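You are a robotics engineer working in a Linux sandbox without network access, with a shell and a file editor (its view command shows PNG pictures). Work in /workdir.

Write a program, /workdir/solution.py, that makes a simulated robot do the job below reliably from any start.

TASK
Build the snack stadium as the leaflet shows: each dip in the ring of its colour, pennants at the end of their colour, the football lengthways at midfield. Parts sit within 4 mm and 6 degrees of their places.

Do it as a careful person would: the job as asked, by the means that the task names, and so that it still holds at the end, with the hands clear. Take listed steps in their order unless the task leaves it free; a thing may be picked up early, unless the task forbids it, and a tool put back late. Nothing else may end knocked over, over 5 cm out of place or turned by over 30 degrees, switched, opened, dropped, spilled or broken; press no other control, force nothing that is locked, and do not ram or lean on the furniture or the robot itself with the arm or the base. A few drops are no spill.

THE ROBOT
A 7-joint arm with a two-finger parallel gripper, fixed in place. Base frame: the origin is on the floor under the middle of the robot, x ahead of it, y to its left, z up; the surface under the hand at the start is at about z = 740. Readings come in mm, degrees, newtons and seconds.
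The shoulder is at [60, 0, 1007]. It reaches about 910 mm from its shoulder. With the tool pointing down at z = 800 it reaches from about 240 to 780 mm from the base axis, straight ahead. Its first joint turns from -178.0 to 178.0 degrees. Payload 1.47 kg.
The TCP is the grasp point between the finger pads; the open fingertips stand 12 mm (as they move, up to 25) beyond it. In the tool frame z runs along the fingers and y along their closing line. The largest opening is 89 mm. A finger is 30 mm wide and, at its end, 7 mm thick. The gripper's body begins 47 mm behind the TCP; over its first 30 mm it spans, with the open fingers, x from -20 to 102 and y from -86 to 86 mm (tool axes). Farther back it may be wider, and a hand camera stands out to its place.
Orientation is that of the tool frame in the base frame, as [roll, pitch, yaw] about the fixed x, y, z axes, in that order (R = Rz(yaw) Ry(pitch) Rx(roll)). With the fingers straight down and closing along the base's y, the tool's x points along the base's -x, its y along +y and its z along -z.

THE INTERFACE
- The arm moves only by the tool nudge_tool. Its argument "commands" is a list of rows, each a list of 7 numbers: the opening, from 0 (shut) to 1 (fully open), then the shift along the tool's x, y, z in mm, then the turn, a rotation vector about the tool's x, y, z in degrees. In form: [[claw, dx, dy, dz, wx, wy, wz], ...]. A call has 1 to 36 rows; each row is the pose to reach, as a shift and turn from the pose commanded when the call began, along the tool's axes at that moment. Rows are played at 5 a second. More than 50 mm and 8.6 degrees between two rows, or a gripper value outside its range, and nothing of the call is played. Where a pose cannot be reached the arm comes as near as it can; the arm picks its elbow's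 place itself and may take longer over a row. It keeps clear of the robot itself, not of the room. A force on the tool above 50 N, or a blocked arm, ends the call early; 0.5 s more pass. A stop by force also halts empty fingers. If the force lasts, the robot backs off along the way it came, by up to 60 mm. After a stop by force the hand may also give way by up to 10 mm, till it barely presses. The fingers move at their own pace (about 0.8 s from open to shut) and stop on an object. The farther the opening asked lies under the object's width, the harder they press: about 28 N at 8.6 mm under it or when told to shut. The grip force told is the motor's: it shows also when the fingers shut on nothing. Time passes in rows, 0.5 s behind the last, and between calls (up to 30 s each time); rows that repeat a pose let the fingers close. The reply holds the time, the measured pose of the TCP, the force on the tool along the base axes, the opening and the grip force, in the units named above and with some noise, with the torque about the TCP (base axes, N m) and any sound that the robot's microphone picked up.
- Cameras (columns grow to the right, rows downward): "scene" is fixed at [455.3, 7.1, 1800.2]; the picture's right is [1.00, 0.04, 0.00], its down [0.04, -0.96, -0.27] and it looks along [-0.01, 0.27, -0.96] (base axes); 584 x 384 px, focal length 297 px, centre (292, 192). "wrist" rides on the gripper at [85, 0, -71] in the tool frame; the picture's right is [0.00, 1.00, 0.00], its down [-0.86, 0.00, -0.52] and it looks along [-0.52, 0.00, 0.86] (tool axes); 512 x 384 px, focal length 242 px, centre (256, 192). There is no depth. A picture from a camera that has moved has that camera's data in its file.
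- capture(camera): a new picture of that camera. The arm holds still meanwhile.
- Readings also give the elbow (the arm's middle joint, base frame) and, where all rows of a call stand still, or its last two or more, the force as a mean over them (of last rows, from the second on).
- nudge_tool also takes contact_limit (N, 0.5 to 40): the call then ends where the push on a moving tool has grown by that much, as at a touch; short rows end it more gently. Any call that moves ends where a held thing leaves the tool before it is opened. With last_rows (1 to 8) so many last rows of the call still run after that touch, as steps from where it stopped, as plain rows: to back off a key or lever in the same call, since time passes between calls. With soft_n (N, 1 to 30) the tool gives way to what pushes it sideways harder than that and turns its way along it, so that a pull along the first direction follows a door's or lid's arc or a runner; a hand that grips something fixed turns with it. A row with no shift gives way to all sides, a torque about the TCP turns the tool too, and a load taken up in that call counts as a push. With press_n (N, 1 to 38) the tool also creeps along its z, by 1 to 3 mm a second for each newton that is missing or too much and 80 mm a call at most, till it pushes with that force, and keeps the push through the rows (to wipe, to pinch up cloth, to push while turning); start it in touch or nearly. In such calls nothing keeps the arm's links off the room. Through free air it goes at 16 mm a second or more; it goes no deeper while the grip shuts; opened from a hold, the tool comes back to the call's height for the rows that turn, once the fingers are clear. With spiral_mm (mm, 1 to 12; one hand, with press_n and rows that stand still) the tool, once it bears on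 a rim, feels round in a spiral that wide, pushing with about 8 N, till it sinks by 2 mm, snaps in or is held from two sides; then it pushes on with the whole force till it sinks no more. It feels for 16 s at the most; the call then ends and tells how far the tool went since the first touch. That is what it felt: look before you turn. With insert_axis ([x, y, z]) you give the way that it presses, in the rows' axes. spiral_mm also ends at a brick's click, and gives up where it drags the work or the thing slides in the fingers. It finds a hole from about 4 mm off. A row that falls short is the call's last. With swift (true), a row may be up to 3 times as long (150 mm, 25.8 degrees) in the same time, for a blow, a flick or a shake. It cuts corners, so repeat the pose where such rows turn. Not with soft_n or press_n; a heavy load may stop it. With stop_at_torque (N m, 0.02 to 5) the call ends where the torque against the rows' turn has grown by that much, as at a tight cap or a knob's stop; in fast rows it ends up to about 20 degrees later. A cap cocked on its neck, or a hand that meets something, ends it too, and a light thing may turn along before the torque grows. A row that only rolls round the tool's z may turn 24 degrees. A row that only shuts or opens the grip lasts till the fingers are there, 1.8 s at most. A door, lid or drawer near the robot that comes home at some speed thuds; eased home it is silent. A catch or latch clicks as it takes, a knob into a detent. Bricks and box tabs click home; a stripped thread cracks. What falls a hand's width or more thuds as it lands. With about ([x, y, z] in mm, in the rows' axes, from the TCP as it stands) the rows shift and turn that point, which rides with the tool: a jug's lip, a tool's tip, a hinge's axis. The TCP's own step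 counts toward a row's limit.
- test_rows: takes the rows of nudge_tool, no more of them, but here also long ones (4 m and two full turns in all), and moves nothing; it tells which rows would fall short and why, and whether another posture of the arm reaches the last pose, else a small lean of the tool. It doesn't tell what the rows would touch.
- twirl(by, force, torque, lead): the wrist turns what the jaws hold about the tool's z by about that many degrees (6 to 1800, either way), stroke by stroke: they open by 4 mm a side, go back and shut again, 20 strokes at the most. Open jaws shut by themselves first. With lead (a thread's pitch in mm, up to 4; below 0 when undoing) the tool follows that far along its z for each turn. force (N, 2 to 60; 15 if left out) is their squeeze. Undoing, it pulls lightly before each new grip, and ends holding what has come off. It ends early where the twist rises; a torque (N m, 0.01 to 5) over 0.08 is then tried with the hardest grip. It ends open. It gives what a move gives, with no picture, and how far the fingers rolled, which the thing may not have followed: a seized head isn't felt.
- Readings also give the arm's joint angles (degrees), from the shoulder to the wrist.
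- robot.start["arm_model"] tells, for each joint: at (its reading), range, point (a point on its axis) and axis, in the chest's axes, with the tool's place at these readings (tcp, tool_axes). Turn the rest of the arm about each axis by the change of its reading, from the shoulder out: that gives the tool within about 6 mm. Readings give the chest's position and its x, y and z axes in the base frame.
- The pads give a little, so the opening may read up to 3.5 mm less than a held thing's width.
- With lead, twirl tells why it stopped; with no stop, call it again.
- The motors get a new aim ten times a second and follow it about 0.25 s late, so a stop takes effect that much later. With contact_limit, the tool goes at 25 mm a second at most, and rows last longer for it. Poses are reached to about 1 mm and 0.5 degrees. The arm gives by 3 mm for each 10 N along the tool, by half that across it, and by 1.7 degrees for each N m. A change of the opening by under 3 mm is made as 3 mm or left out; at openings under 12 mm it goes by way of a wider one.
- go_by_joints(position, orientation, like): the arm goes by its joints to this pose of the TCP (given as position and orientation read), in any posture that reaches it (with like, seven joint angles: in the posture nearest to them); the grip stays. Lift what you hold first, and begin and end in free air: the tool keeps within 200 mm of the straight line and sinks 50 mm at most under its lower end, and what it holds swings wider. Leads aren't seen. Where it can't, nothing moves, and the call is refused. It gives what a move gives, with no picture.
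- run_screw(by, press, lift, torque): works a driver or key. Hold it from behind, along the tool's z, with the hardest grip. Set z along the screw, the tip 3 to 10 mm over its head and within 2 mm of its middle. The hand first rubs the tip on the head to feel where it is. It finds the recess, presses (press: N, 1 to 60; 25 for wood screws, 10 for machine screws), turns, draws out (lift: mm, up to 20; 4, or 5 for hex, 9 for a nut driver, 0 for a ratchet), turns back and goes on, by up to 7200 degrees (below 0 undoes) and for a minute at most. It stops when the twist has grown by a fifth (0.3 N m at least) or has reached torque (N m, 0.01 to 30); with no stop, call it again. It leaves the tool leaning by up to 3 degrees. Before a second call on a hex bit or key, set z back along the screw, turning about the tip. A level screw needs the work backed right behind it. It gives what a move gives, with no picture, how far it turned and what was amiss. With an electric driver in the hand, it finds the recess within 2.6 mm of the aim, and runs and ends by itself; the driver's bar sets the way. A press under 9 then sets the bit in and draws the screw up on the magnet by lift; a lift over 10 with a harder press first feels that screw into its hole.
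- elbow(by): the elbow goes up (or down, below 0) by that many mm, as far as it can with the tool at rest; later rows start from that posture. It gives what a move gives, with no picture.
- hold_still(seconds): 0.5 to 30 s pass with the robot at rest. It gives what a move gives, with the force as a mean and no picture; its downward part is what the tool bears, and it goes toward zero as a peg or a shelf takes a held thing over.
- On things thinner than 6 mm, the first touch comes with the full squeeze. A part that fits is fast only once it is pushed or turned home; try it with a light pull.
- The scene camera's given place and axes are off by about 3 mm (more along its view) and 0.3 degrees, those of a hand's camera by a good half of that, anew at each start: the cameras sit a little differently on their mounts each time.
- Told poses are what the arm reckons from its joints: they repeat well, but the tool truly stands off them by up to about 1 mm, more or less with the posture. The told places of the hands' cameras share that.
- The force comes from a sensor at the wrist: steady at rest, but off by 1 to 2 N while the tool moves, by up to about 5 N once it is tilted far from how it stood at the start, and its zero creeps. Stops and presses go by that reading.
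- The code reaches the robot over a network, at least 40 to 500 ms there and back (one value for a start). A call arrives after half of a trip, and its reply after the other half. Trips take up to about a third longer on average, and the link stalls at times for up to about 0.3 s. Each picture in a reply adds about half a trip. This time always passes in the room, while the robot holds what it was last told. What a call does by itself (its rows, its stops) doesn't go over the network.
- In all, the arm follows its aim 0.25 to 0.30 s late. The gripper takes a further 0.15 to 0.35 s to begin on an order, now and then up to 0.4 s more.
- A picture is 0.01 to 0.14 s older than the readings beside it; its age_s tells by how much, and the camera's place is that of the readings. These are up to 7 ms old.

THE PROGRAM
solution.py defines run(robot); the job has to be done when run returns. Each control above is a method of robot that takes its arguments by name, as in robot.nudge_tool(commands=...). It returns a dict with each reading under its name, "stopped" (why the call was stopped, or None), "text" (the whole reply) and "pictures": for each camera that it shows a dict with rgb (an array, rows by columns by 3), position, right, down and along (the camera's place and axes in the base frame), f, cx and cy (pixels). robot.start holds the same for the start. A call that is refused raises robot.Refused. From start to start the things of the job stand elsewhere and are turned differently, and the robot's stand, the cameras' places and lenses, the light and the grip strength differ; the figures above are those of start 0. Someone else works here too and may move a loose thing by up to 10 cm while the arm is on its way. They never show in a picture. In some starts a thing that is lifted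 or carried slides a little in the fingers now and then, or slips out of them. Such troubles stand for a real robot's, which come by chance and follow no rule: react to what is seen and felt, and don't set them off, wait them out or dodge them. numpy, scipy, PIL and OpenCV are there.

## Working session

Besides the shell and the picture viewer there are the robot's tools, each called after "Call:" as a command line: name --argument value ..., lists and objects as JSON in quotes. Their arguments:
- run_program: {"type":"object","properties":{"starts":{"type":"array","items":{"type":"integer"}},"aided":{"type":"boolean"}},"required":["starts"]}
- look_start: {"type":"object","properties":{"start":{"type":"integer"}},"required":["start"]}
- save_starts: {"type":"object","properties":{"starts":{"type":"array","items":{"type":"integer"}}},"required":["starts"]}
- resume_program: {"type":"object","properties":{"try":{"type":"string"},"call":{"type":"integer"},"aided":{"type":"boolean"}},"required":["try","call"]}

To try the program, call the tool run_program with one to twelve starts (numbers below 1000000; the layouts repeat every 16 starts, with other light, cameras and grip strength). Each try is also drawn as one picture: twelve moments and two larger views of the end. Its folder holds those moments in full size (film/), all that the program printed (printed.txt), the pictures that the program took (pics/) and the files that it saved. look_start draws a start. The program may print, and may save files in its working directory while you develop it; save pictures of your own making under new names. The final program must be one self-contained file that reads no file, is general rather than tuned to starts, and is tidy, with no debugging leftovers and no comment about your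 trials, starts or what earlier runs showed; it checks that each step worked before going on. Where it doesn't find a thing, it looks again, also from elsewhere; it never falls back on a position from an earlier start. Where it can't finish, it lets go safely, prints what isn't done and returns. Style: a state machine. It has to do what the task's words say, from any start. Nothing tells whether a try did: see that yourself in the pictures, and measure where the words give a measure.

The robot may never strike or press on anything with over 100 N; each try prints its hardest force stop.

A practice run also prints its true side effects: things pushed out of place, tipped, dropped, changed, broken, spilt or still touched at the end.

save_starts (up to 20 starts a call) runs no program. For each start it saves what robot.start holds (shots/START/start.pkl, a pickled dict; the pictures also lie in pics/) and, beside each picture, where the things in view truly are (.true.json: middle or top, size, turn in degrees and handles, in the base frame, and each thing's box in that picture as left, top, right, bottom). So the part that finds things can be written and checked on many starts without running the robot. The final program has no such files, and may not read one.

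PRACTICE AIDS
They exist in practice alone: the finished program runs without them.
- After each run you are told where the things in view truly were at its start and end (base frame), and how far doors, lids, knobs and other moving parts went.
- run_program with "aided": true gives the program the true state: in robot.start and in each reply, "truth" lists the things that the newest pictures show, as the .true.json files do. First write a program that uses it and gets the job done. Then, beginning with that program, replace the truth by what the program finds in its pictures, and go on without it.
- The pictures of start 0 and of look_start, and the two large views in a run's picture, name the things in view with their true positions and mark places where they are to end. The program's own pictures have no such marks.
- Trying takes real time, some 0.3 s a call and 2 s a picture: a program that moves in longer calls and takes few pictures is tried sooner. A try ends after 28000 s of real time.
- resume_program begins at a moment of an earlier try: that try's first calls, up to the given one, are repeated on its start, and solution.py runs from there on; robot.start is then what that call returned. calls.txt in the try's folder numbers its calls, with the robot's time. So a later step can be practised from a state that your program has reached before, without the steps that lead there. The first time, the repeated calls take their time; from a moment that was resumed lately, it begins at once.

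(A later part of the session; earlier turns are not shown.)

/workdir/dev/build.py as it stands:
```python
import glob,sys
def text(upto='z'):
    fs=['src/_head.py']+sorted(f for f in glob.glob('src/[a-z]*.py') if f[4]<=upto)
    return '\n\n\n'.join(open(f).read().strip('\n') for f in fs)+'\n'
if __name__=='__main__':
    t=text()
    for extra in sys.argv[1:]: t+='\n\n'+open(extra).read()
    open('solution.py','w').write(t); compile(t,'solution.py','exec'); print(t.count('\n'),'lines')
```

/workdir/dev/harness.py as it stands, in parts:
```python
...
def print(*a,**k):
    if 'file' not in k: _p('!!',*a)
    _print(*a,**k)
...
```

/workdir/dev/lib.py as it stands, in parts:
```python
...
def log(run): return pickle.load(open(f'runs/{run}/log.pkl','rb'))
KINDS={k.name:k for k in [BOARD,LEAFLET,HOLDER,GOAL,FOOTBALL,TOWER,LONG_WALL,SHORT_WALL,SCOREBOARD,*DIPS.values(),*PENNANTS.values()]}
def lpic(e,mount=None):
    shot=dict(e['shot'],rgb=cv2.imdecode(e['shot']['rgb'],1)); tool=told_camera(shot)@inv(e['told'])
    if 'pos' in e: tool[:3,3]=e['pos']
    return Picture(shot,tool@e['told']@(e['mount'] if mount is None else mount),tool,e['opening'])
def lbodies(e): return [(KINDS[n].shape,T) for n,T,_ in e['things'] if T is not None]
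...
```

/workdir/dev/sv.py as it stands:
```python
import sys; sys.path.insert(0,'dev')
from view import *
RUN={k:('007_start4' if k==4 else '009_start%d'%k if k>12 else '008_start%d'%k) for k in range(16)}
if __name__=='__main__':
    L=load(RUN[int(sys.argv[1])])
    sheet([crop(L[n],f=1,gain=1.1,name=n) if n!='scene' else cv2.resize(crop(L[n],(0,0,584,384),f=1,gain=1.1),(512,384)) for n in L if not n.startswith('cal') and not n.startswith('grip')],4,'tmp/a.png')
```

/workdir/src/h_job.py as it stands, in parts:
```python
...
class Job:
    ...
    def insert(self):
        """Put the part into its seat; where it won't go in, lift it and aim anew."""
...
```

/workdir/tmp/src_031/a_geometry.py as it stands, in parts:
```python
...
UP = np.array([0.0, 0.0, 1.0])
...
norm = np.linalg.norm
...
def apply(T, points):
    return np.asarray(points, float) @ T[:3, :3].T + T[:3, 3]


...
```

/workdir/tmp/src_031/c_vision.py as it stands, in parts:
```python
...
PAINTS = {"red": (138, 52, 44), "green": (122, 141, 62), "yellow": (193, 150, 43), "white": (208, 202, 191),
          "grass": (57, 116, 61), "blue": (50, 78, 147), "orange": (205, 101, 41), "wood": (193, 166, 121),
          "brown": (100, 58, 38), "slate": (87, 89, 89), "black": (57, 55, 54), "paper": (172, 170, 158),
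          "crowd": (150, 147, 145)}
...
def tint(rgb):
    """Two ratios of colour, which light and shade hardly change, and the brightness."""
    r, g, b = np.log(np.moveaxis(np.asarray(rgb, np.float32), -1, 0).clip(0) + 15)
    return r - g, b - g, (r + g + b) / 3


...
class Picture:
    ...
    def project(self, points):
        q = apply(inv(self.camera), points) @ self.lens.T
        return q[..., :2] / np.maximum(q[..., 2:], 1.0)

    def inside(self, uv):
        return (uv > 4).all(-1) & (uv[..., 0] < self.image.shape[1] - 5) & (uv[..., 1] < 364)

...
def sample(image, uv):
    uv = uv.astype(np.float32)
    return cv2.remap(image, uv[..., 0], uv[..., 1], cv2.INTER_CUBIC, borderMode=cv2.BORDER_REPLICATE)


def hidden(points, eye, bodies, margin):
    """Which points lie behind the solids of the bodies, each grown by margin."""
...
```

```bash
cd /workdir && python tmp/sum.py 030 2>&1 | cut -c1-200 | head -150
```

```text
== 030_start7 1514.3 !! The snack stadium is built.
   tower at (-150, 110) |  434.5 held s0.60 n288 [ 0.19 -0.07 0.24 -0.01 -0.07 -0.02] SLID [ 0. -0. -5.14 0. 0. 0. ]
   long wall at (0, 110) |  904.8 SEARCH call 393
   inserts 26 spirals 0 final (1.2, 0.6)
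   true in hand: pic 61 t 434.5 tower [ 0.  -0.3  4.6] tilt 0 vs 0.3
   true in hand: pic 85 t 622.8 long wall [-8.2 -0.7 20.1] tilt 2 vs 0.7
   true in hand: pic 86 t 625.8 long wall [-7.6  0.  19.7] tilt 1 vs 0.2
   true in hand: pic 87 t 673.1 long wall [-0.5 -0.3 23.9] tilt 16 vs 3.8
   true in hand: pic 88 t 676.2 long wall [-0.9  0.4 24.6] tilt 19 vs 0.1
   true in hand: pic 89 t 700.8 long wall [ 0.6  0.2 25.9] tilt 17 vs 4.7
   true in hand: pic 90 t 704.0 long wall [ 0.4  0.4 26. ] tilt 22 vs 0.4
   true in hand: pic 91 t 721.8 long wall [ 2.6 -0.9 27.4] tilt 21 vs 1.3
   true in hand: pic 92 t 724.9 long wall [ 3.1 -0.4 26.8] tilt 22 vs 0.2
   true in hand: pic 93 t 742.8 long wall [ 5.6 -0.1 28.8] tilt 21 vs 1.5
   true in hand: pic 94 t 745.8 long wall [ 5.3 -0.3 28.7] tilt 22 vs 0.4
   true in hand: pic 95 t 770.8 long wall [ 3.3 -0.6 24. ] tilt 11 vs 0.8
   true in hand: pic 96 t 772.7 long wall [ 2.7 -0.6 23.7] tilt 10 vs 0.3
   true in hand: pic 147 t 1258.5 blue pennant [22.4 -0.9  2.2] tilt 0 vs 0.2
== 030_start9 2298.9 !! Not done: the blue pennant at (-150, -110) on the 
   tower at (150, 110) |  454.2 !! Interrupted in GRASP: stopped in row 5: the held thing left the tool; the commanded pose is now the measured one
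   tower at (150, 110) |  460.8 SEARCH call 198
   short wall at (150, 0) |  986.7 !! Interrupted in CARRY: stopped in row 8: the held thing left the tool; the commanded pose is now the measured one
   short wall at (150, 0) |  993.1 SEARCH call 413
   short wall at (150, 0) | 1105.3 held s0.91 n143 [ 0.04 0.02 0.02 0.08 -0.01 -0.26] SLID [ 0.11 -0.08 0.07 -0.16 -0.3 -0.04]
   short wall at (150, 0) | 1107.7 held s0.93 n143 [ 0.02 0.01 0.07 0.01 0.04 -0.01] SLID [-0.04 0.01 0.02 -0.09 -0.01 0.07]
   short wall at (150, 0) | 1186.6 held s0.91 n157 [-0.03 -0.05 2.06 0.03 -0.13 -0.32] SLID [ 0.35 -2.02 0.03 -0.06 0.37 -0.32]
   short wall at (150, 0) | 1188.9 held s0.91 n157 [-0.02 0. 0.08 -0. 0.02 -0.01] SLID [-0. -0.14 -0. -0.07 0.01 0.03]
   short wall at (150, 0) | 1265.7 held s0.92 n150 [ 0.09 0.25 1.85 -0.01 -0.19 -0.01] SLID [ 0.54 -1.94 0.23 -0.32 0.02 -0.28]
   short wall at (150, 0) | 1268.0 held s0.90 n156 [ 0. 0.01 0.06 -0. 0.02 0. ] SLID [ 0.03 -0.07 0. -0.01 -0. 0.02]
   short wall at (150, 0) | 1273.0 !! Interrupted in SET_DOWN: stopped in row 4: the held thing left the tool; the commanded pose is now the measured one
   short wall at (150, 0) | 1281.0 SEARCH call 536
   short wall at (150, 0) | 1384.9 held s0.84 n145 [-0.58 0.06 2.33 0.08 0.23 -0.27] SLID [-0.81 2.6 0.1 -0.1 -0.36 0.14]
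   short wall at (150, 0) | 1387.3 held s0.91 n145 [ 0.08 -0.01 0.26 0.02 -0.1 -0.03] SLID [-0.3 0.12 -0.01 -0.21 -0.07 -0.29]
   short wall at (150, 0) | 1465.2 held s0.80 n145 [-0.56 0.07 2.15 0.06 0.17 -0.18] SLID [ 1.01 -2.56 0.03 0.26 0.33 -0.19]
   short wall at (150, 0) | 1467.5 held s0.93 n145 [ 0.12 -0.01 0.35 0.02 -0.06 -0.04] SLID [ 0.37 -0.22 -0. 0.15 0.08 -0.27]
   short wall at (150, 0) | 1545.7 held s0.90 n157 [ 0.01 -0.04 2.04 0.03 -0.14 -0.3 ] SLID [-0.38 1.98 0.04 0.03 -0.35 -0.29]
   short wall at (150, 0) | 1547.9 held s0.88 n157 [-0.03 -0.01 0.15 -0. 0.07 0.01] SLID [-0.04 0.23 -0.02 0.02 0.02 0.17]
   short wall at (150, 0) | 1624.6 held s0.90 n155 [-0.02 -0.03 1.99 0.03 -0.03 -0.25] SLID [-0.6 1.91 0.06 0.05 -0.36 -0.36]
   short wall at (150, 0) | 1627.0 held s0.88 n155 [-0.13 0.01 0.06 0. 0.03 -0.01] SLID [ 0.11 0.13 -0. -0.01 0. 0.09]
   short wall at (150, 0) | 1703.6 held s0.75 n155 [-0.2 -0.01 1.99 0.04 0.03 -0.29] SLID [-0.8 2.18 0.03 -0.04 -0.47 -0.5 ]
   short wall at (150, 0) | 1706.0 held s0.86 n157 [-0. 0. 0.09 -0. 0.01 -0.01] SLID [-0.02 0.11 0. 0.01 -0. 0.02]
   short wall at (150, 0) | 1783.0 held s0.93 n149 [-0.1 0.27 1.83 -0.01 -0.21 -0.07] SLID [ 0.33 -1.82 0.31 -0.42 0.16 -0.61]
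   short wall at (150, 0) | 1785.3 held s0.90 n149 [-0.01 0. 0.08 -0. 0.03 -0.01] SLID [ 0.01 -0.13 -0. -0.02 0. 0.07]
   short wall at (150, 0) | 1788.0 !! Interrupted in SET_DOWN: stopped in row 7: the held thing left the tool; the commanded pose is now the measured one
   short wall at (150, 0) | 1795.8 SEARCH call 762
   short wall at (150, 0) | 1898.5 held s0.89 n157 [-0.1 -0.02 1.88 0.03 -0.15 -0.22] SLID [-0.31 1.79 0.06 0.07 -0.31 -0.46]
   short wall at (150, 0) | 1900.8 held s0.89 n157 [-0.02 0. 0.11 -0. 0.01 -0.01] SLID [-0. 0.16 0. 0.06 -0.01 0.03]
   short wall at (150, 0) | 1978.1 held s0.92 n155 [-0.06 0.08 1.81 0.01 -0.2 -0.08] SLID [ 0.33 -1.79 0.1 -0.11 0.1 -0.35]
   short wall at (150, 0) | 1980.5 held s0.89 n155 [-0.01 -0. 0.14 0. 0.07 0. ] SLID [ 0.05 -0.25 -0.03 0.05 -0.04 0.24]
   short wall at (150, 0) | 2058.3 held s0.93 n145 [-0.34 0.08 2.61 0.01 0.03 -0.01] SLID [-1.31 2.59 0.07 -0.16 -0.05 -0.2 ]
   short wall at (150, 0) | 2060.6 held s0.94 n145 [ 0.06 0.01 0.18 0.01 -0.05 0.01] SLID [-0.15 0.05 0.01 -0.16 0. -0.11]
   short wall at (150, 0) | 2135.8 !! Interrupted in GRASP: stopped in row 3: the held thing left the tool; the commanded pose is now the measured one
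   short wall at (150, 0) | 2143.5 SEARCH call 913
   short wall at (150, 0) | 2246.2 held s0.89 n157 [-0.08 0.03 1.73 0.01 -0.12 -0.1 ] SLID [-0.3 1.74 0.05 0.06 -0.12 -0.22]
   short wall at (150, 0) | 2248.6 held s0.88 n157 [-0. 0. 0.1 0. 0.02 -0.01] SLID [-0.02 0.18 -0.01 -0.02 0.03 0.16]
   inserts 14 spirals 0 final 0
   true in hand: pic 37 t 277.1 green dip [ 1.1 -0.  -5.3] tilt 0 vs 0.3
   true in hand: pic 38 t 280.7 green dip [ 1.  -0.4 -5.8] tilt 0 vs 0.3
== 030_start11 1232.8 !! The snack stadium is built.
   green dip at (62, 74) |  180.8 held s0.22 n190 [ 0.16 -0.16 -0.09 0. 0.01 0. ] SLID [ 0. 0. -14.98 0. 0. 0. ]
   yellow dip at (-62, -74) |  259.8 !! Interrupted in GRASP: stopped in row 5: the held thing left the tool; the commanded pose is now the measured one
   yellow dip at (-62, -74) |  266.5 SEARCH call 112
   goal post at (-113, 0) |  401.8 held s0.45 n154 [-0.02 0.14 -0.03 0.07 -0.1 -0.09] SLID [ 0. 0. -6.14 0. 0. 0. ]
   tower at (-150, -110) |  581.1 held s0.63 n290 [ 0.43 -0.04 0.28 0.02 0.06 -0.01] SLID [ 0. -0. -2.9 0. 0. 0. ]
   inserts 20 spirals 0 final (2.1, 0.5)
   true in hand: pic 25 t 180.8 green dip [-0.1  0.1 16.4] tilt 1 vs 0.4
   true in hand: pic 56 t 401.8 goal post [-0.1 -0.   7.1] tilt 0 vs 0.4
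   true in hand: pic 80 t 581.1 tower [ 0.2 -0.6  3.7] tilt 0 vs 0.1
== 030_start12 2086.5 !! Not done: the blue pennant at (-150, -110) on the 
   white dip at (62, -74) |  120.2 SEARCH call 40
   red dip at (-62, 74) |  332.4 held s0.24 n186 [-0.39 -0.02 -0.05 -0. -0.07 0. ] SLID [ 0. -0. 3.1 0. 0. 0. ]
   red dip at (-62, 74) |  335.3 held s0.41 n187 [-0.07 -0.09 -0.02 -0.01 0.06 -0. ] SLID [ 0. -0. 2.94 0. 0. 0. ]
   goal post at (113, 0) |  385.1 SEARCH call 179
   goal post at (-113, 0) |  478.7 held s0.48 n154 [-0.01 -0.08 -0.37 0.02 0.05 0.02] SLID [ 0. 0. -6.24 0. 0. 0. ]
   goal post at (-113, 0) |  496.2 SEARCH call 234
   goal post at (113, 0) |  604.0 SEARCH call 289
   goal post at (-113, 0) |  713.8 SEARCH call 344
   goal post at (113, 0) |  821.7 SEARCH call 399
   goal post at (-113, 0) |  930.7 SEARCH call 454
   goal post at (113, 0) | 1038.5 SEARCH call 509
   goal post at (-113, 0) | 1147.8 SEARCH call 564
   goal post at (113, 0) | 1255.5 SEARCH call 619
   goal post at (-113, 0) | 1364.6 SEARCH call 674
   goal post at (113, 0) | 1474.1 SEARCH call 729
   goal post at (-113, 0) | 1583.7 SEARCH call 784
   goal post at (113, 0) | 1689.7 SEARCH call 839
   goal post at (-113, 0) | 1798.3 SEARCH call 894
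   goal post at (113, 0) | 1911.0 SEARCH call 951
   goal post at (-113, 0) | 2000.6 held s0.46 n153 [ 0.06 -0.13 0.2 -0.03 -0.06 0.08] SLID [ 0. 0. -4.78 0. 0. 0. ]
   goal post at (-113, 0) | 2018.0 SEARCH call 1006
   inserts 20 spirals 0 final 0
   true in hand: pic 43 t 295.8 green dip [-1.1  0.6 -0.4] tilt 4 vs 0.4
   true in hand: pic 44 t 298.6 green dip [-1.2  0.6 -0.4] tilt 4 vs 0.4
   true in hand: pic 49 t 332.4 red dip [-0.1  0.3 -5.4] tilt 0 vs 0.3
   true in hand: pic 71 t 478.7 goal post [ 0.1 -0.5  7. ] tilt 0 vs 0.3
   true in hand: pic 295 t 2000.6 goal post [-0.1 -0.8  5.2] tilt 0 vs 0.6
== 030_start13 1345.0 !! The snack stadium is built.
   white dip at (62, -74) |  115.8 SEARCH call 40
   yellow dip at (-62, -74) |  280.8 !! Interrupted in CARRY: stopped in row 8: the held thing left the tool; the commanded pose is now the measured one
   yellow dip at (-62, -74) |  286.2 SEARCH call 129
   green dip at (62, 74) |  442.4 !! Interrupted in CARRY: stopped in row 5: the held thing left the tool; the commanded pose is now the measured one
   green dip at (62, 74) |  448.2 SEARCH call 212
   goal post at (-113, 0) |  643.6 held s0.54 n152 [ 0.51 0.09 0.47 0.04 0.06 -0.11] SLID [ 0. 0. -3.95 0. 0. 0. ]
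   tower at (-150, 110) |  766.7 held s0.62 n288 [ 0.23 0.06 0.05 -0.01 -0.01 -0.03] SLID [ 0. 0. -3.67 0. 0. 0. ]
   inserts 20 spirals 0 final (2.5, 0.2)
   true in hand: pic 97 t 643.6 goal post [0.2 0.  3.6] tilt 1 vs 0.3
   true in hand: pic 115 t 766.7 tower [-0.5  0.2  4.1] tilt 0 vs 0.2
== 030_start14 1224.1 !! The snack stadium is built.
   tower at (-150, -110) |  634.8 held s0.53 n292 [-0.81 -0.2 0.14 0.05 -0.19 -0.03] SLID [-0. 0. 3.41 0. 0. -0. ]
   inserts 21 spirals 0 final (2.0, 0.4)
```

View /workdir/runs/030_start7/film.png

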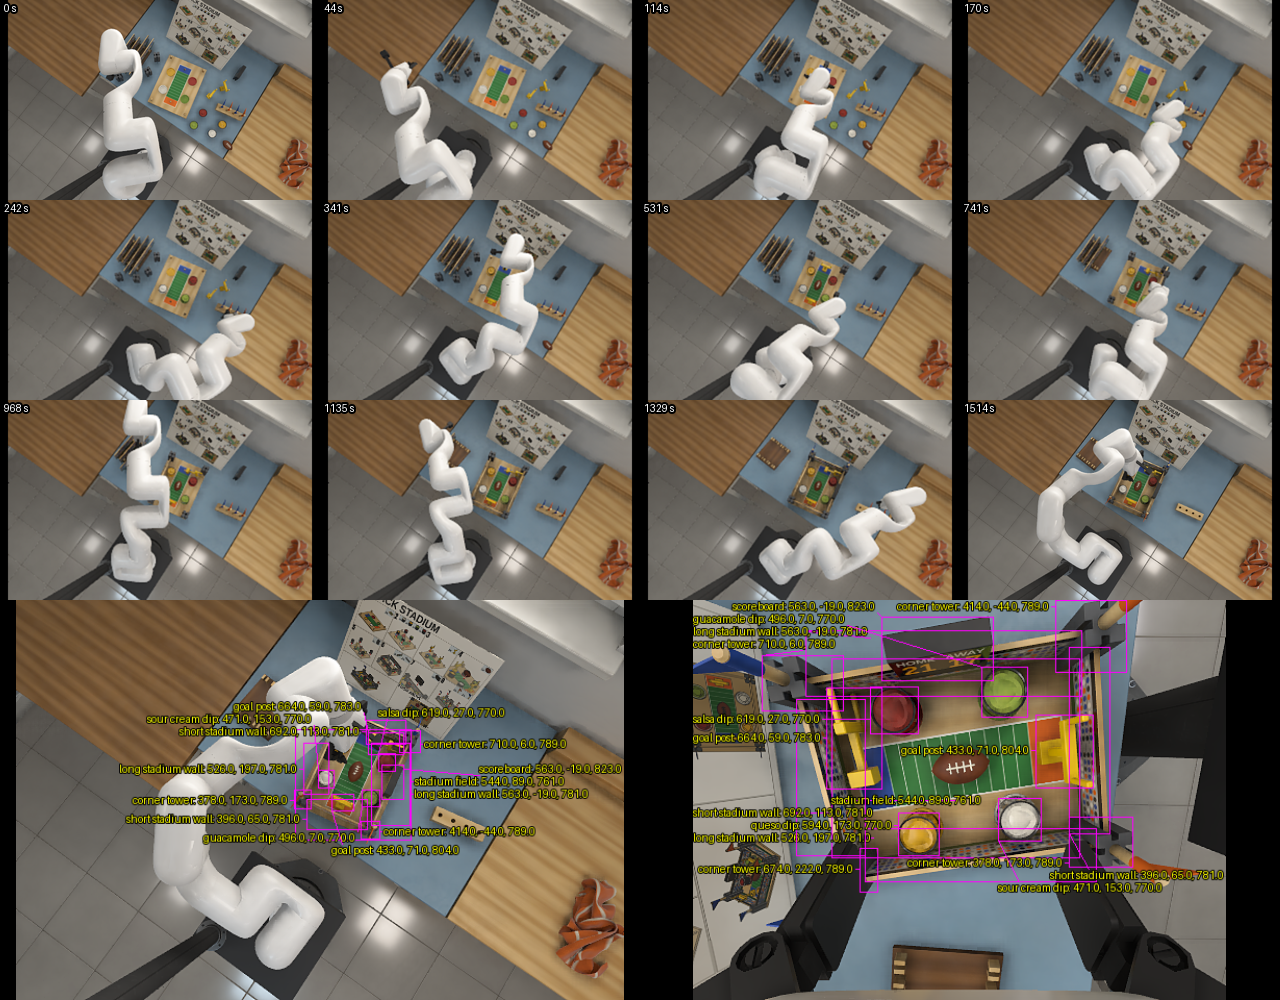

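```bash
cd /workdir && cat dev/dl.sh; echo; sh dev/dl.sh 030_start12 95 200 | cut -c1-260; echo ......; sh dev/dl.sh 030_start12 365 620 | cut -c1-260
```

```text
#!/bin/bash
# usage: dl.sh run from_t to_t
sed -e 's/mean force: \[[^]]*\]\( | \)\?//' -e "s/joints allow a turn about the tool's z of: \[[^]]*\]\( | \)\?//" runs/$1/debug.txt | awk -v a=$2 -v b=$3 '$1>=a && $1<=b' | grep -Ev '^ *[0-9.]+ +c[0-9]+ [0-9]+ z[0-9.]+ F.* g[0-9]+ *$' | cut -c1-230

 114.5    pic 16 call 37
 114.5      fit white dip s0.83 p0.82 n187 [-0.24 -0.52  0.05  0.01  0.    0.34]
 120.2    pic 17 call 40
 120.2      fit white dip s0.09 p0.00 n195 [ 0.23  0.08 -0.08 -0.01 -0.    0.01]
 120.2 CHOOSE call 40
 120.2 SEARCH call 40
 129.0    pic 18 call 44
 134.7    pic 19 call 47
 139.8    pic 20 call 50
 145.2    pic 21 call 53
 150.8    pic 22 call 56
 150.8      fit white dip s0.75 p0.84 n963 [ 1.55 -0.88  0.23 -0.01 -0.01 -1.89]
 150.8      fit white dip s0.39 p0.67 n454 [-0.82  1.39 -0.01 -0.    0.    0.39]
 150.8      fit white dip s0.20 p0.34 n681 [ 0.36  0.09 -0.    0.   -0.   -0.16]
 150.8      fit white dip s0.15 p0.26 n781 [ 0.59 -0.22  0.07 -0.    0.    0.02]
 150.8      fit white dip s0.10 p0.16 n919 [-0.94 -1.7   0.1   0.   -0.   -0.05]
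 150.8      hunt white dip 70 pics 5 [499.3  17.2 757.7] u[-0. -0.  1.] marks [0.] cpu 6 [([499.0, 18.0, 758.0], 0)]
 150.8    lost [] cpu 7.6
 150.8 CHOOSE call 56
 150.8 EXAMINE call 56
 162.2    pic 23 call 60
 167.8    pic 24 call 63
 172.9    pic 25 call 66
 178.0    pic 26 call 69
 183.5    pic 27 call 72
 183.5      hunt white dip 25 pics 5 [499.   17.7 757.7] u[-0. -0.  1.] marks [0.] cpu 3 [([499.0, 18.0, 758.0], 0)]
 183.5 CHOOSE call 72
 183.5    the yellow dip at (-62, -74) on the board cost 1.0 grip 0.0 pick 0.0 place 1.0 open 70/70 at [ 0.  0. 35.] w 50  back 0 0 pick [ 13. 526. 776.  -3.   0.  -0.] place [ 58. 432. 788.   1.  -0.  -0.] cpu 3.9
 183.5 APPROACH call 73
 197.2    pic 28 call 75
 197.2      fit yellow dip s0.83 p0.67 n190 [-0.69 -0.48 -0.06  0.01 -0.01  0.26]
......
 365.9 ALIGN call 168
 365.9    pic 55 call 169
 365.9      held s0.74 n155 [-0.07  0.1  -0.25  0.05  0.04  0.01] 
 365.9      fit board s0.99 p0.62 n218 [-0.21 -0.38 -0.13  0.11 -0.05  0.01]
 370.5    pic 56 call 172
 370.5      held s0.64 n154 [-0.01  0.18 -0.6   0.01  0.16 -0.02] 
 370.5      fit board s1.00 p0.59 n201 [-0.15 -0.22 -0.05 -0.05  0.    0.01]
 370.5 INSERT call 172
 372.8    c173 6  [-0.19  0.43 17.62  0.07  0.22 -0.08] F[-0.08  0.78 -0.2 ] M[-0.12 -0.04  0.02] w11.5 g28 
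 375.5    c174 10 pr5.8so1.8 [ 0.01  0.57 -0.18  0.07  0.22 -0.08] F[-0.89 -3.16  8.11] M[-0.23 -0.1   0.01] w11.5 g28 
 377.6    c175 7 pr7.8so1.8 [ 0.01  0.57 -0.18  0.07  0.22 -0.08] F[-1.04 -1.32  8.81] M[-0.25 -0.08  0.  ] w11.5 g28 
 379.9    c176 8 pr2.8so1.8 [ 0.08 -0.24 -0.27  0.27  0.12 -0.08] F[-0.21  0.36  2.4 ] M[-0.09 -0.04  0.  ] w11.5 g28 
 379.9 RELEASE call 176
 381.9    c177 4  z823.4 F[0.0, 0.1, -0.2] M[-0.03, -0.01, 0.0] w31.7 g0 
 385.1    c178 13  z909.7 F[-0.2, 0.4, -0.2] M[-0.08, -0.05, 0.0] w31.7 g0 
 385.1 VERIFY call 178
 385.1    pic 57 call 179
 385.1      fit board s0.96 p0.62 n381 [ 0.38  0.3  -0.07 -0.01  0.01 -0.03]
 385.1      fit goal post s0.85 p0.19 n206 [-0.07 -0.07 -0.11  0.05  0.16 -0.13]
 385.1 CHOOSE call 179
 385.1 SEARCH call 179
 393.7    pic 58 call 183
 399.3    pic 59 call 186
 404.4    pic 60 call 189
 409.5    pic 61 call 192
 415.0    pic 62 call 195
 415.0      fit goal post s0.38 p0.38 n1285 [ 1.06 -1.08 -0.29 -0.03  0.02 -0.09]
 415.0      fit goal post s0.47 p0.31 n1295 [ 5.81 -3.7  -0.6  -0.02  0.01 -1.74]
 415.0      fit goal post s0.28 p0.23 n1324 [ 0.08 -0.81 -0.42 -0.01  0.03 -1.81]
 415.0      fit goal post s0.28 p0.25 n1296 [-0.58  0.54  0.16 -0.01 -0.01 -3.92]
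 415.0      hunt goal post 70 pics 5 [463.  294.9 805. ] u[0. 0. 1.] marks [0.] cpu 7 [([462.0, 295.0, 804.0], 0)]
 415.0    lost [] cpu 9.7
 415.0 CHOOSE call 195
 415.0 EXAMINE call 195
 428.4    pic 63 call 199
 433.9    pic 64 call 202
 439.3    pic 65 call 205
 444.5    pic 66 call 208
 450.0    pic 67 call 211
 450.0      hunt goal post 25 pics 5 [462.8 294.8 805.1] u[-0.  0.  1.] marks [0.] cpu 4 [([462.0, 295.0, 804.0], 0)]
 450.0 CHOOSE call 211
 450.0    the goal post at (-113, 0) on the board cost 0.1 grip 0.0 pick 0.0 place 0.1 open 32/32 at [ 0.  0. 72.] w 12  back 0 0 pick [ 36. 499. 826.   9.  -0.   0.] place [ 62. 517. 825. -17.  -0.  -0.] cpu 0.9
 450.0 APPROACH call 212
 462.1    pic 68 call 214
 464.8    pic 69 call 217
 469.7    pic 70 call 220
 469.7 GRASP call 220
 472.1    c221 4  z825.3 F[0.3, 0.0, -0.7] M[-0.01, 0.03, 0.01] w11.5 g28 
 474.1    c222 5 co5 z856.1 F[0.2, 0.2, -0.2] M[-0.04, 0.02, 0.0] w11.5 g28 
 474.1 CARRY call 222
 478.7 ALIGN call 223
 478.7    pic 71 call 224
 478.7      held s0.48 n154 [-0.01 -0.08 -0.37  0.02  0.05  0.02] SLID [ 0.    0.   -6.24  0.    0.    0.  ]
 478.7      fit board s1.00 p0.77 n213 [-0.33  0.37  0.22  0.03 -0.03  0.03]
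 481.5    pic 72 call 227
 481.5      held s0.71 n161 [ 0.05  0.06 -0.17 -0.05 -0.24 -0.07] 
 481.5      fit board s1.00 p0.72 n214 [ 0.06 -0.11 -0.08 -0.02 -0.    0.04]
 481.5 INSERT call 227
 483.7    c228 6  [ 0.17  0.26 18.01  0.37 -0.15  0.09] F[-0.21  0.21 -0.5 ] M[-0.04 -0.04  0.01] w12.2 g28 
 486.4    c229 10 pr5.5so1.3 [-0.12 -0.2   0.61 -0.13  0.05  0.09] F[ 0.59 -1.8   7.11] M[-0.39 -0.13  0.01] w12.2 g28 
 488.5    c230 7 pr7.5so1.3 [-0.05 -0.14  0.61 -0.03  0.05  0.09] F[ 0.23 -1.59  8.31] M[-0.37 -0.06 -0.01] w12.2 g28 
 490.8    c231 8 pr2.5so1.3 [-0.11  0.02  0.92  0.97  0.15  0.09] F[-0.43  0.43  2.4 ] M[-0.09 -0.02  0.  ] w12.2 g28 
 490.8 RELEASE call 231
 492.9    c232 4  z831.2 F[0.5, 0.6, -0.3] M[-0.1, 0.06, 0.0] w31.7 g0 
 496.2    c233 13  z911.8 F[0.1, 0.1, -0.3] M[-0.03, 0.0, 0.0] w31.7 g0 
 496.2 VERIFY call 233
 496.2    pic 73 call 234
 496.2      fit board s0.97 p0.67 n381 [ 0.08  0.15  0.07  0.   -0.05 -0.04]
 496.2      fit goal post s0.80 p0.12 n234 [ 0.35  0.27  0.02  0.07 -0.14  1.1 ]
 496.2 CHOOSE call 234
 496.2 SEARCH call 234
 504.1    pic 74 call 238
 509.6    pic 75 call 241
 515.0    pic 76 call 244
 520.1    pic 77 call 247
 525.7    pic 78 call 250
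 525.7      fit goal post s0.40 p0.40 n1286 [ 0.37 -1.02  0.14  0.03  0.02 -0.34]
 525.7      fit goal post s0.26 p0.26 n1330 [ 0.09  1.25  0.33 -0.02 -0.01 -1.07]
 525.7      fit goal post s0.33 p0.19 n1321 [ 0.32 -0.04 -0.87 -0.02 -0.    1.46]
 525.7      fit goal post s0.30 p0.21 n1250 [-0.47  0.58  0.16  0.01 -0.01 -0.99]
 525.7      hunt goal post 70 pics 5 [305.5 456.7 805. ] u[0. 0. 1.] marks [0.] cpu 5 [([305.0, 456.0, 804.0], 0)]
 525.7    lost [] cpu 7.9
 525.7 CHOOSE call 250
 525.7 EXAMINE call 250
 537.1    pic 79 call 254
 542.6    pic 80 call 257
 548.0    pic 81 call 260
 553.1    pic 82 call 263
 558.6    pic 83 call 266
 558.6      hunt goal post 25 pics 5 [305.4 456.6 804.9] u[ 0. -0.  1.] marks [0.] cpu 4 [([305.0, 456.0, 804.0], 0)]
 558.6 CHOOSE call 266
 558.6    the goal post at (113, 0) on the board cost 3.1 grip 0.0 pick 0.1 place 0.0 open 32/32 at [ 0.  0. 72.] w 12  back 0 0 pick [ 62. 518. 825. -17.   0.   0.] place [ 36. 499. 825.   8.  -0.  -0.] cpu 0.8
 558.6 APPROACH call 267
 569.7    pic 84 call 269
 572.4    pic 85 call 272
 577.4    pic 86 call 275
 577.4 GRASP call 275
 579.8    c276 4  z825.2 F[0.4, 0.6, -0.3] M[-0.1, 0.05, 0.0] w11.5 g28 
 582.0    c277 5 co5 z855.4 F[0.2, 0.7, -0.7] M[-0.11, 0.01, 0.0] w11.5 g28 
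 582.0 CARRY call 277
 586.5 ALIGN call 278
 586.5    pic 87 call 279
 586.5      held s0.68 n151 [-0.11  0.09 -0.28 -0.02 -0.09 -0.03] 
 586.5      fit board s0.98 p0.58 n225 [ 0.22 -0.64 -0.02 -0.    0.05  0.06]
 589.5    pic 88 call 282
 589.5      held s0.75 n151 [-0.01  0.07 -0.31  0.01 -0.07 -0.02] 
 589.5      fit board s1.00 p0.64 n197 [-0.02  0.15  0.21 -0.03  0.02 -0.04]
 589.5 INSERT call 282
 591.7    c283 6  [-0.26  0.46 18.18  0.1   0.02  0.01] F[-0.07  0.35 -0.8 ] M[-0.05 -0.04  0.01] w11.5 g28 
 594.4    c284 10 pr5.2so1.4 [-0.13  0.54  0.08  0.1   0.02  0.01] F[-0.75 -2.6   5.31] M[-0.15 -0.07  0.02] w11.5 g28 
 596.5    c285 7 pr7.2so1.4 [-0.13  0.4   0.08  0.1   0.02  0.01] F[-0.7  -0.41  5.7 ] M[-0.18 -0.04 -0.02] w11.5 g28 
 598.8    c286 8 pr2.2so1.4 [-0.13  0.51  0.09  0.3   0.03  0.11] F[-0.43  1.13  2.1 ] M[-0.06 -0.03  0.01] w11.5 g28 
 598.8 RELEASE call 286
 600.7    c287 4  z823.3 F[0.1, 0.5, -0.4] M[-0.09, 0.0, 0.01] w31.7 g0 
 604.0    c288 13  z910.3 F[-0.1, 0.2, -0.7] M[-0.04, -0.04, 0.0] w31.7 g0 
 604.0 VERIFY call 288
 604.0    pic 89 call 289
 604.0      fit board s0.96 p0.56 n377 [-0.17  0.07 -0.24  0.1   0.05 -0.03]
 604.0      fit goal post s0.82 p0.19 n216 [ 0.21  0.28 -0.07  0.03  0.   -0.36]
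 604.0 CHOOSE call 289
 604.0 SEARCH call 289
 612.3    pic 90 call 293
 617.9    pic 91 call 296
```

```bash
cd /workdir && cat tmp/v.py; python tmp/v.py 030_start12 57 73 49 43 raw; cat > tmp/t1.py <<'E'
import sys; sys.path.insert(0,'dev')
from lib import *
for run in sys.argv[1:]:
    L=log(run); print(run); acc={}
    for e in L:
        if e['state'] not in ('verify','approach','locate','calibrate'): continue
        p=lpic(e); B=lbodies(e)
        for (n,T,_) in e['things']:
            if T is None or n=='leaflet': continue
            sh=KINDS[n].shape; oth=[b for b in B if b[1] is not T]
            for paint,spots,w in sh.spots:
                if w<0: continue
                pts=apply(T,spots); uv=p.project(pts); ok=p.inside(uv)&~hidden(pts+UP,p.eye,oth+p.fingers,.5)
                if ok.mean()>.7 and norm(pts[0]-p.eye)<330: acc.setdefault((n,paint),[]).append(np.median(np.array(tint(sample(p.image,uv[None,ok])[0])),1)-tint(PAINTS[paint]))
    for k,v in acc.items(): print('  %-30s'%str(k),len(v),np.median(v,0),np.std(v,0))
E
python tmp/t1.py 030_start12 030_start7
```

```text
import sys; sys.path.insert(0,'dev')
from lib import *
# usage: v.py run i j ... [raw]
run=sys.argv[1]; L=log(run); raw='raw' in sys.argv; ims=[]
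for a in sys.argv[2:]:
    if a=='raw': continue
    if '_' in a: run=a; L=log(run); continue
    e=L[int(a)]; p=lpic(e); b=[(KINDS[n].shape,p.tool@e['held'] if e['held'] is not None and k==e['cur'] else T) for k,(n,T,_) in enumerate(e['things']) if T is not None]
    im=draw(p,b,k=1.5) if not raw and b else cv2.resize(np.clip(p.image[...,::-1]*1.3,0,255).astype(np.uint8),None,fx=1.5,fy=1.5,interpolation=cv2.INTER_CUBIC)
    cv2.putText(im,a,(5,25),0,.8,(0,255,255),2); ims.append(cv2.resize(im,(768,576)))
while len(ims)%2 and len(ims)>1: ims.append(ims[0]*0)
cv2.imwrite('tmp/o.png',np.vstack([np.hstack(ims[i:i+2]) for i in range(0,len(ims),2)]))
030_start12
  ('board', 'red')               6 [ 0.11 -0.04 -0.09] [0.09 0.03 0.07]
  ('board', 'green')             5 [-0.02  0.04 -0.17] [0.02 0.07 0.06]
  ('board', 'yellow')            5 [ 0.05 -0.21 -0.09] [0.   0.02 0.03]
  ('board', 'white')             6 [ 0.02 -0.01 -0.17] [0.   0.   0.02]
  ('board', 'grass')             68 [-0.09 -0.1  -0.23] [0.03 0.03 0.06]
  ('board', 'blue')              7 [-0.06  0.07 -0.14] [0.03 0.01 0.04]
  ('board', 'orange')            12 [ 0.05 -0.09 -0.26] [0.02 0.13 0.09]
  ('board', 'wood')              4 [ 0.03 -0.02 -0.13] [0.   0.   0.02]
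  ('goal post', 'yellow')        138 [-0.01 -0.67 -0.37] [0.01 0.21 0.08]
  ('football', 'brown')          8 [ 0.01  0.02 -0.36] [0.02 0.02 0.04]
  ('red dip', 'red')             39 [ 0.05 -0.05 -0.2 ] [0.03 0.01 0.12]
  ('green dip', 'green')         45 [ 0.04 -0.08 -0.12] [0.   0.02 0.09]
  ('yellow dip', 'yellow')       32 [ 0.04 -0.15 -0.09] [0.   0.12 0.15]
  ('white dip', 'white')         36 [ 0.02 -0.01 -0.12] [0.03 0.03 0.18]
  ('blue pennant', 'wood')       4 [ 0.04 -0.02 -0.34] [0.01 0.01 0.07]
  ('blue pennant', 'blue')       12 [ 0.06 -0.03 -0.84] [0.04 0.02 0.07]
  ('orange pennant', 'wood')     2 [-0.01  0.04 -0.21] [0.   0.   0.02]
  ('orange pennant', 'orange')   6 [ 0.06  0.01 -0.91] [0.01 0.02 0.02]
  ('tower', 'slate')             37 [ 0.03  0.03 -0.11] [0.   0.   0.05]
030_start7
  ('board', 'red')               5 [-0.08  0.01  0.09] [0.07 0.01 0.09]
  ('board', 'green')             10 [-0.07  0.04 -0.1 ] [0.02 0.06 0.07]
  ('board', 'yellow')            6 [-0.02  0.08  0.04] [0.01 0.07 0.05]
  ('board', 'white')             5 [-0.03 -0.02 -0.05] [0.   0.   0.03]
  ('board', 'grass')             17 [-0.03 -0.01 -0.11] [0.03 0.03 0.1 ]
  ('board', 'blue')              6 [ 0.05 -0.03  0.06] [0.04 0.04 0.07]
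  ('board', 'orange')            9 [-0.01 -0.06 -0.1 ] [0.01 0.05 0.05]
  ('board', 'wood')              5 [-0.03  0.01 -0.06] [0.   0.   0.05]
  ('football', 'brown')          30 [-0.05  0.04 -0.08] [0.04 0.03 0.1 ]
  ('red dip', 'red')             18 [-0.12  0.   -0.1 ] [0.04 0.01 0.09]
  ('yellow dip', 'yellow')       19 [-0.02  0.08 -0.03] [0.01 0.1  0.14]
  ('white dip', 'white')         20 [-0.03 -0.01 -0.09] [0.01 0.01 0.11]
  ('green dip', 'green')         12 [-0.   -0.01  0.03] [0.01 0.03 0.12]
  ('goal post', 'yellow')        57 [-0.07 -0.1  -0.07] [0.06 0.38 0.19]
  ('pennant holder', 'wood')     9 [-0.02 -0.01 -0.09] [0.   0.01 0.06]
  ('blue pennant', 'wood')       20 [-0.03  0.   -0.1 ] [0.01 0.04 0.2 ]
  ('blue pennant', 'blue')       60 [ 0.09 -0.05 -0.43] [0.08 0.06 0.25]
  ('orange pennant', 'wood')     28 [-0.05  0.04 -0.03] [0.01 0.03 0.2 ]
  ('orange pennant', 'orange')   84 [-0.    0.07 -0.54] [0.17 0.18 0.3 ]
  ('scoreboard', 'black')        11 [-0.05  0.01 -0.16] [0.01 0.01 0.15]
  ('long wall', 'wood')          15 [-0.03 -0.   -0.08] [0.01 0.03 0.15]
  ('tower', 'slate')             32 [-0.02  0.02 -0.13] [0.01 0.01 0.08]
  ('short wall', 'wood')         23 [-0.03  0.   -0.18] [0.05 0.12 0.36]
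```

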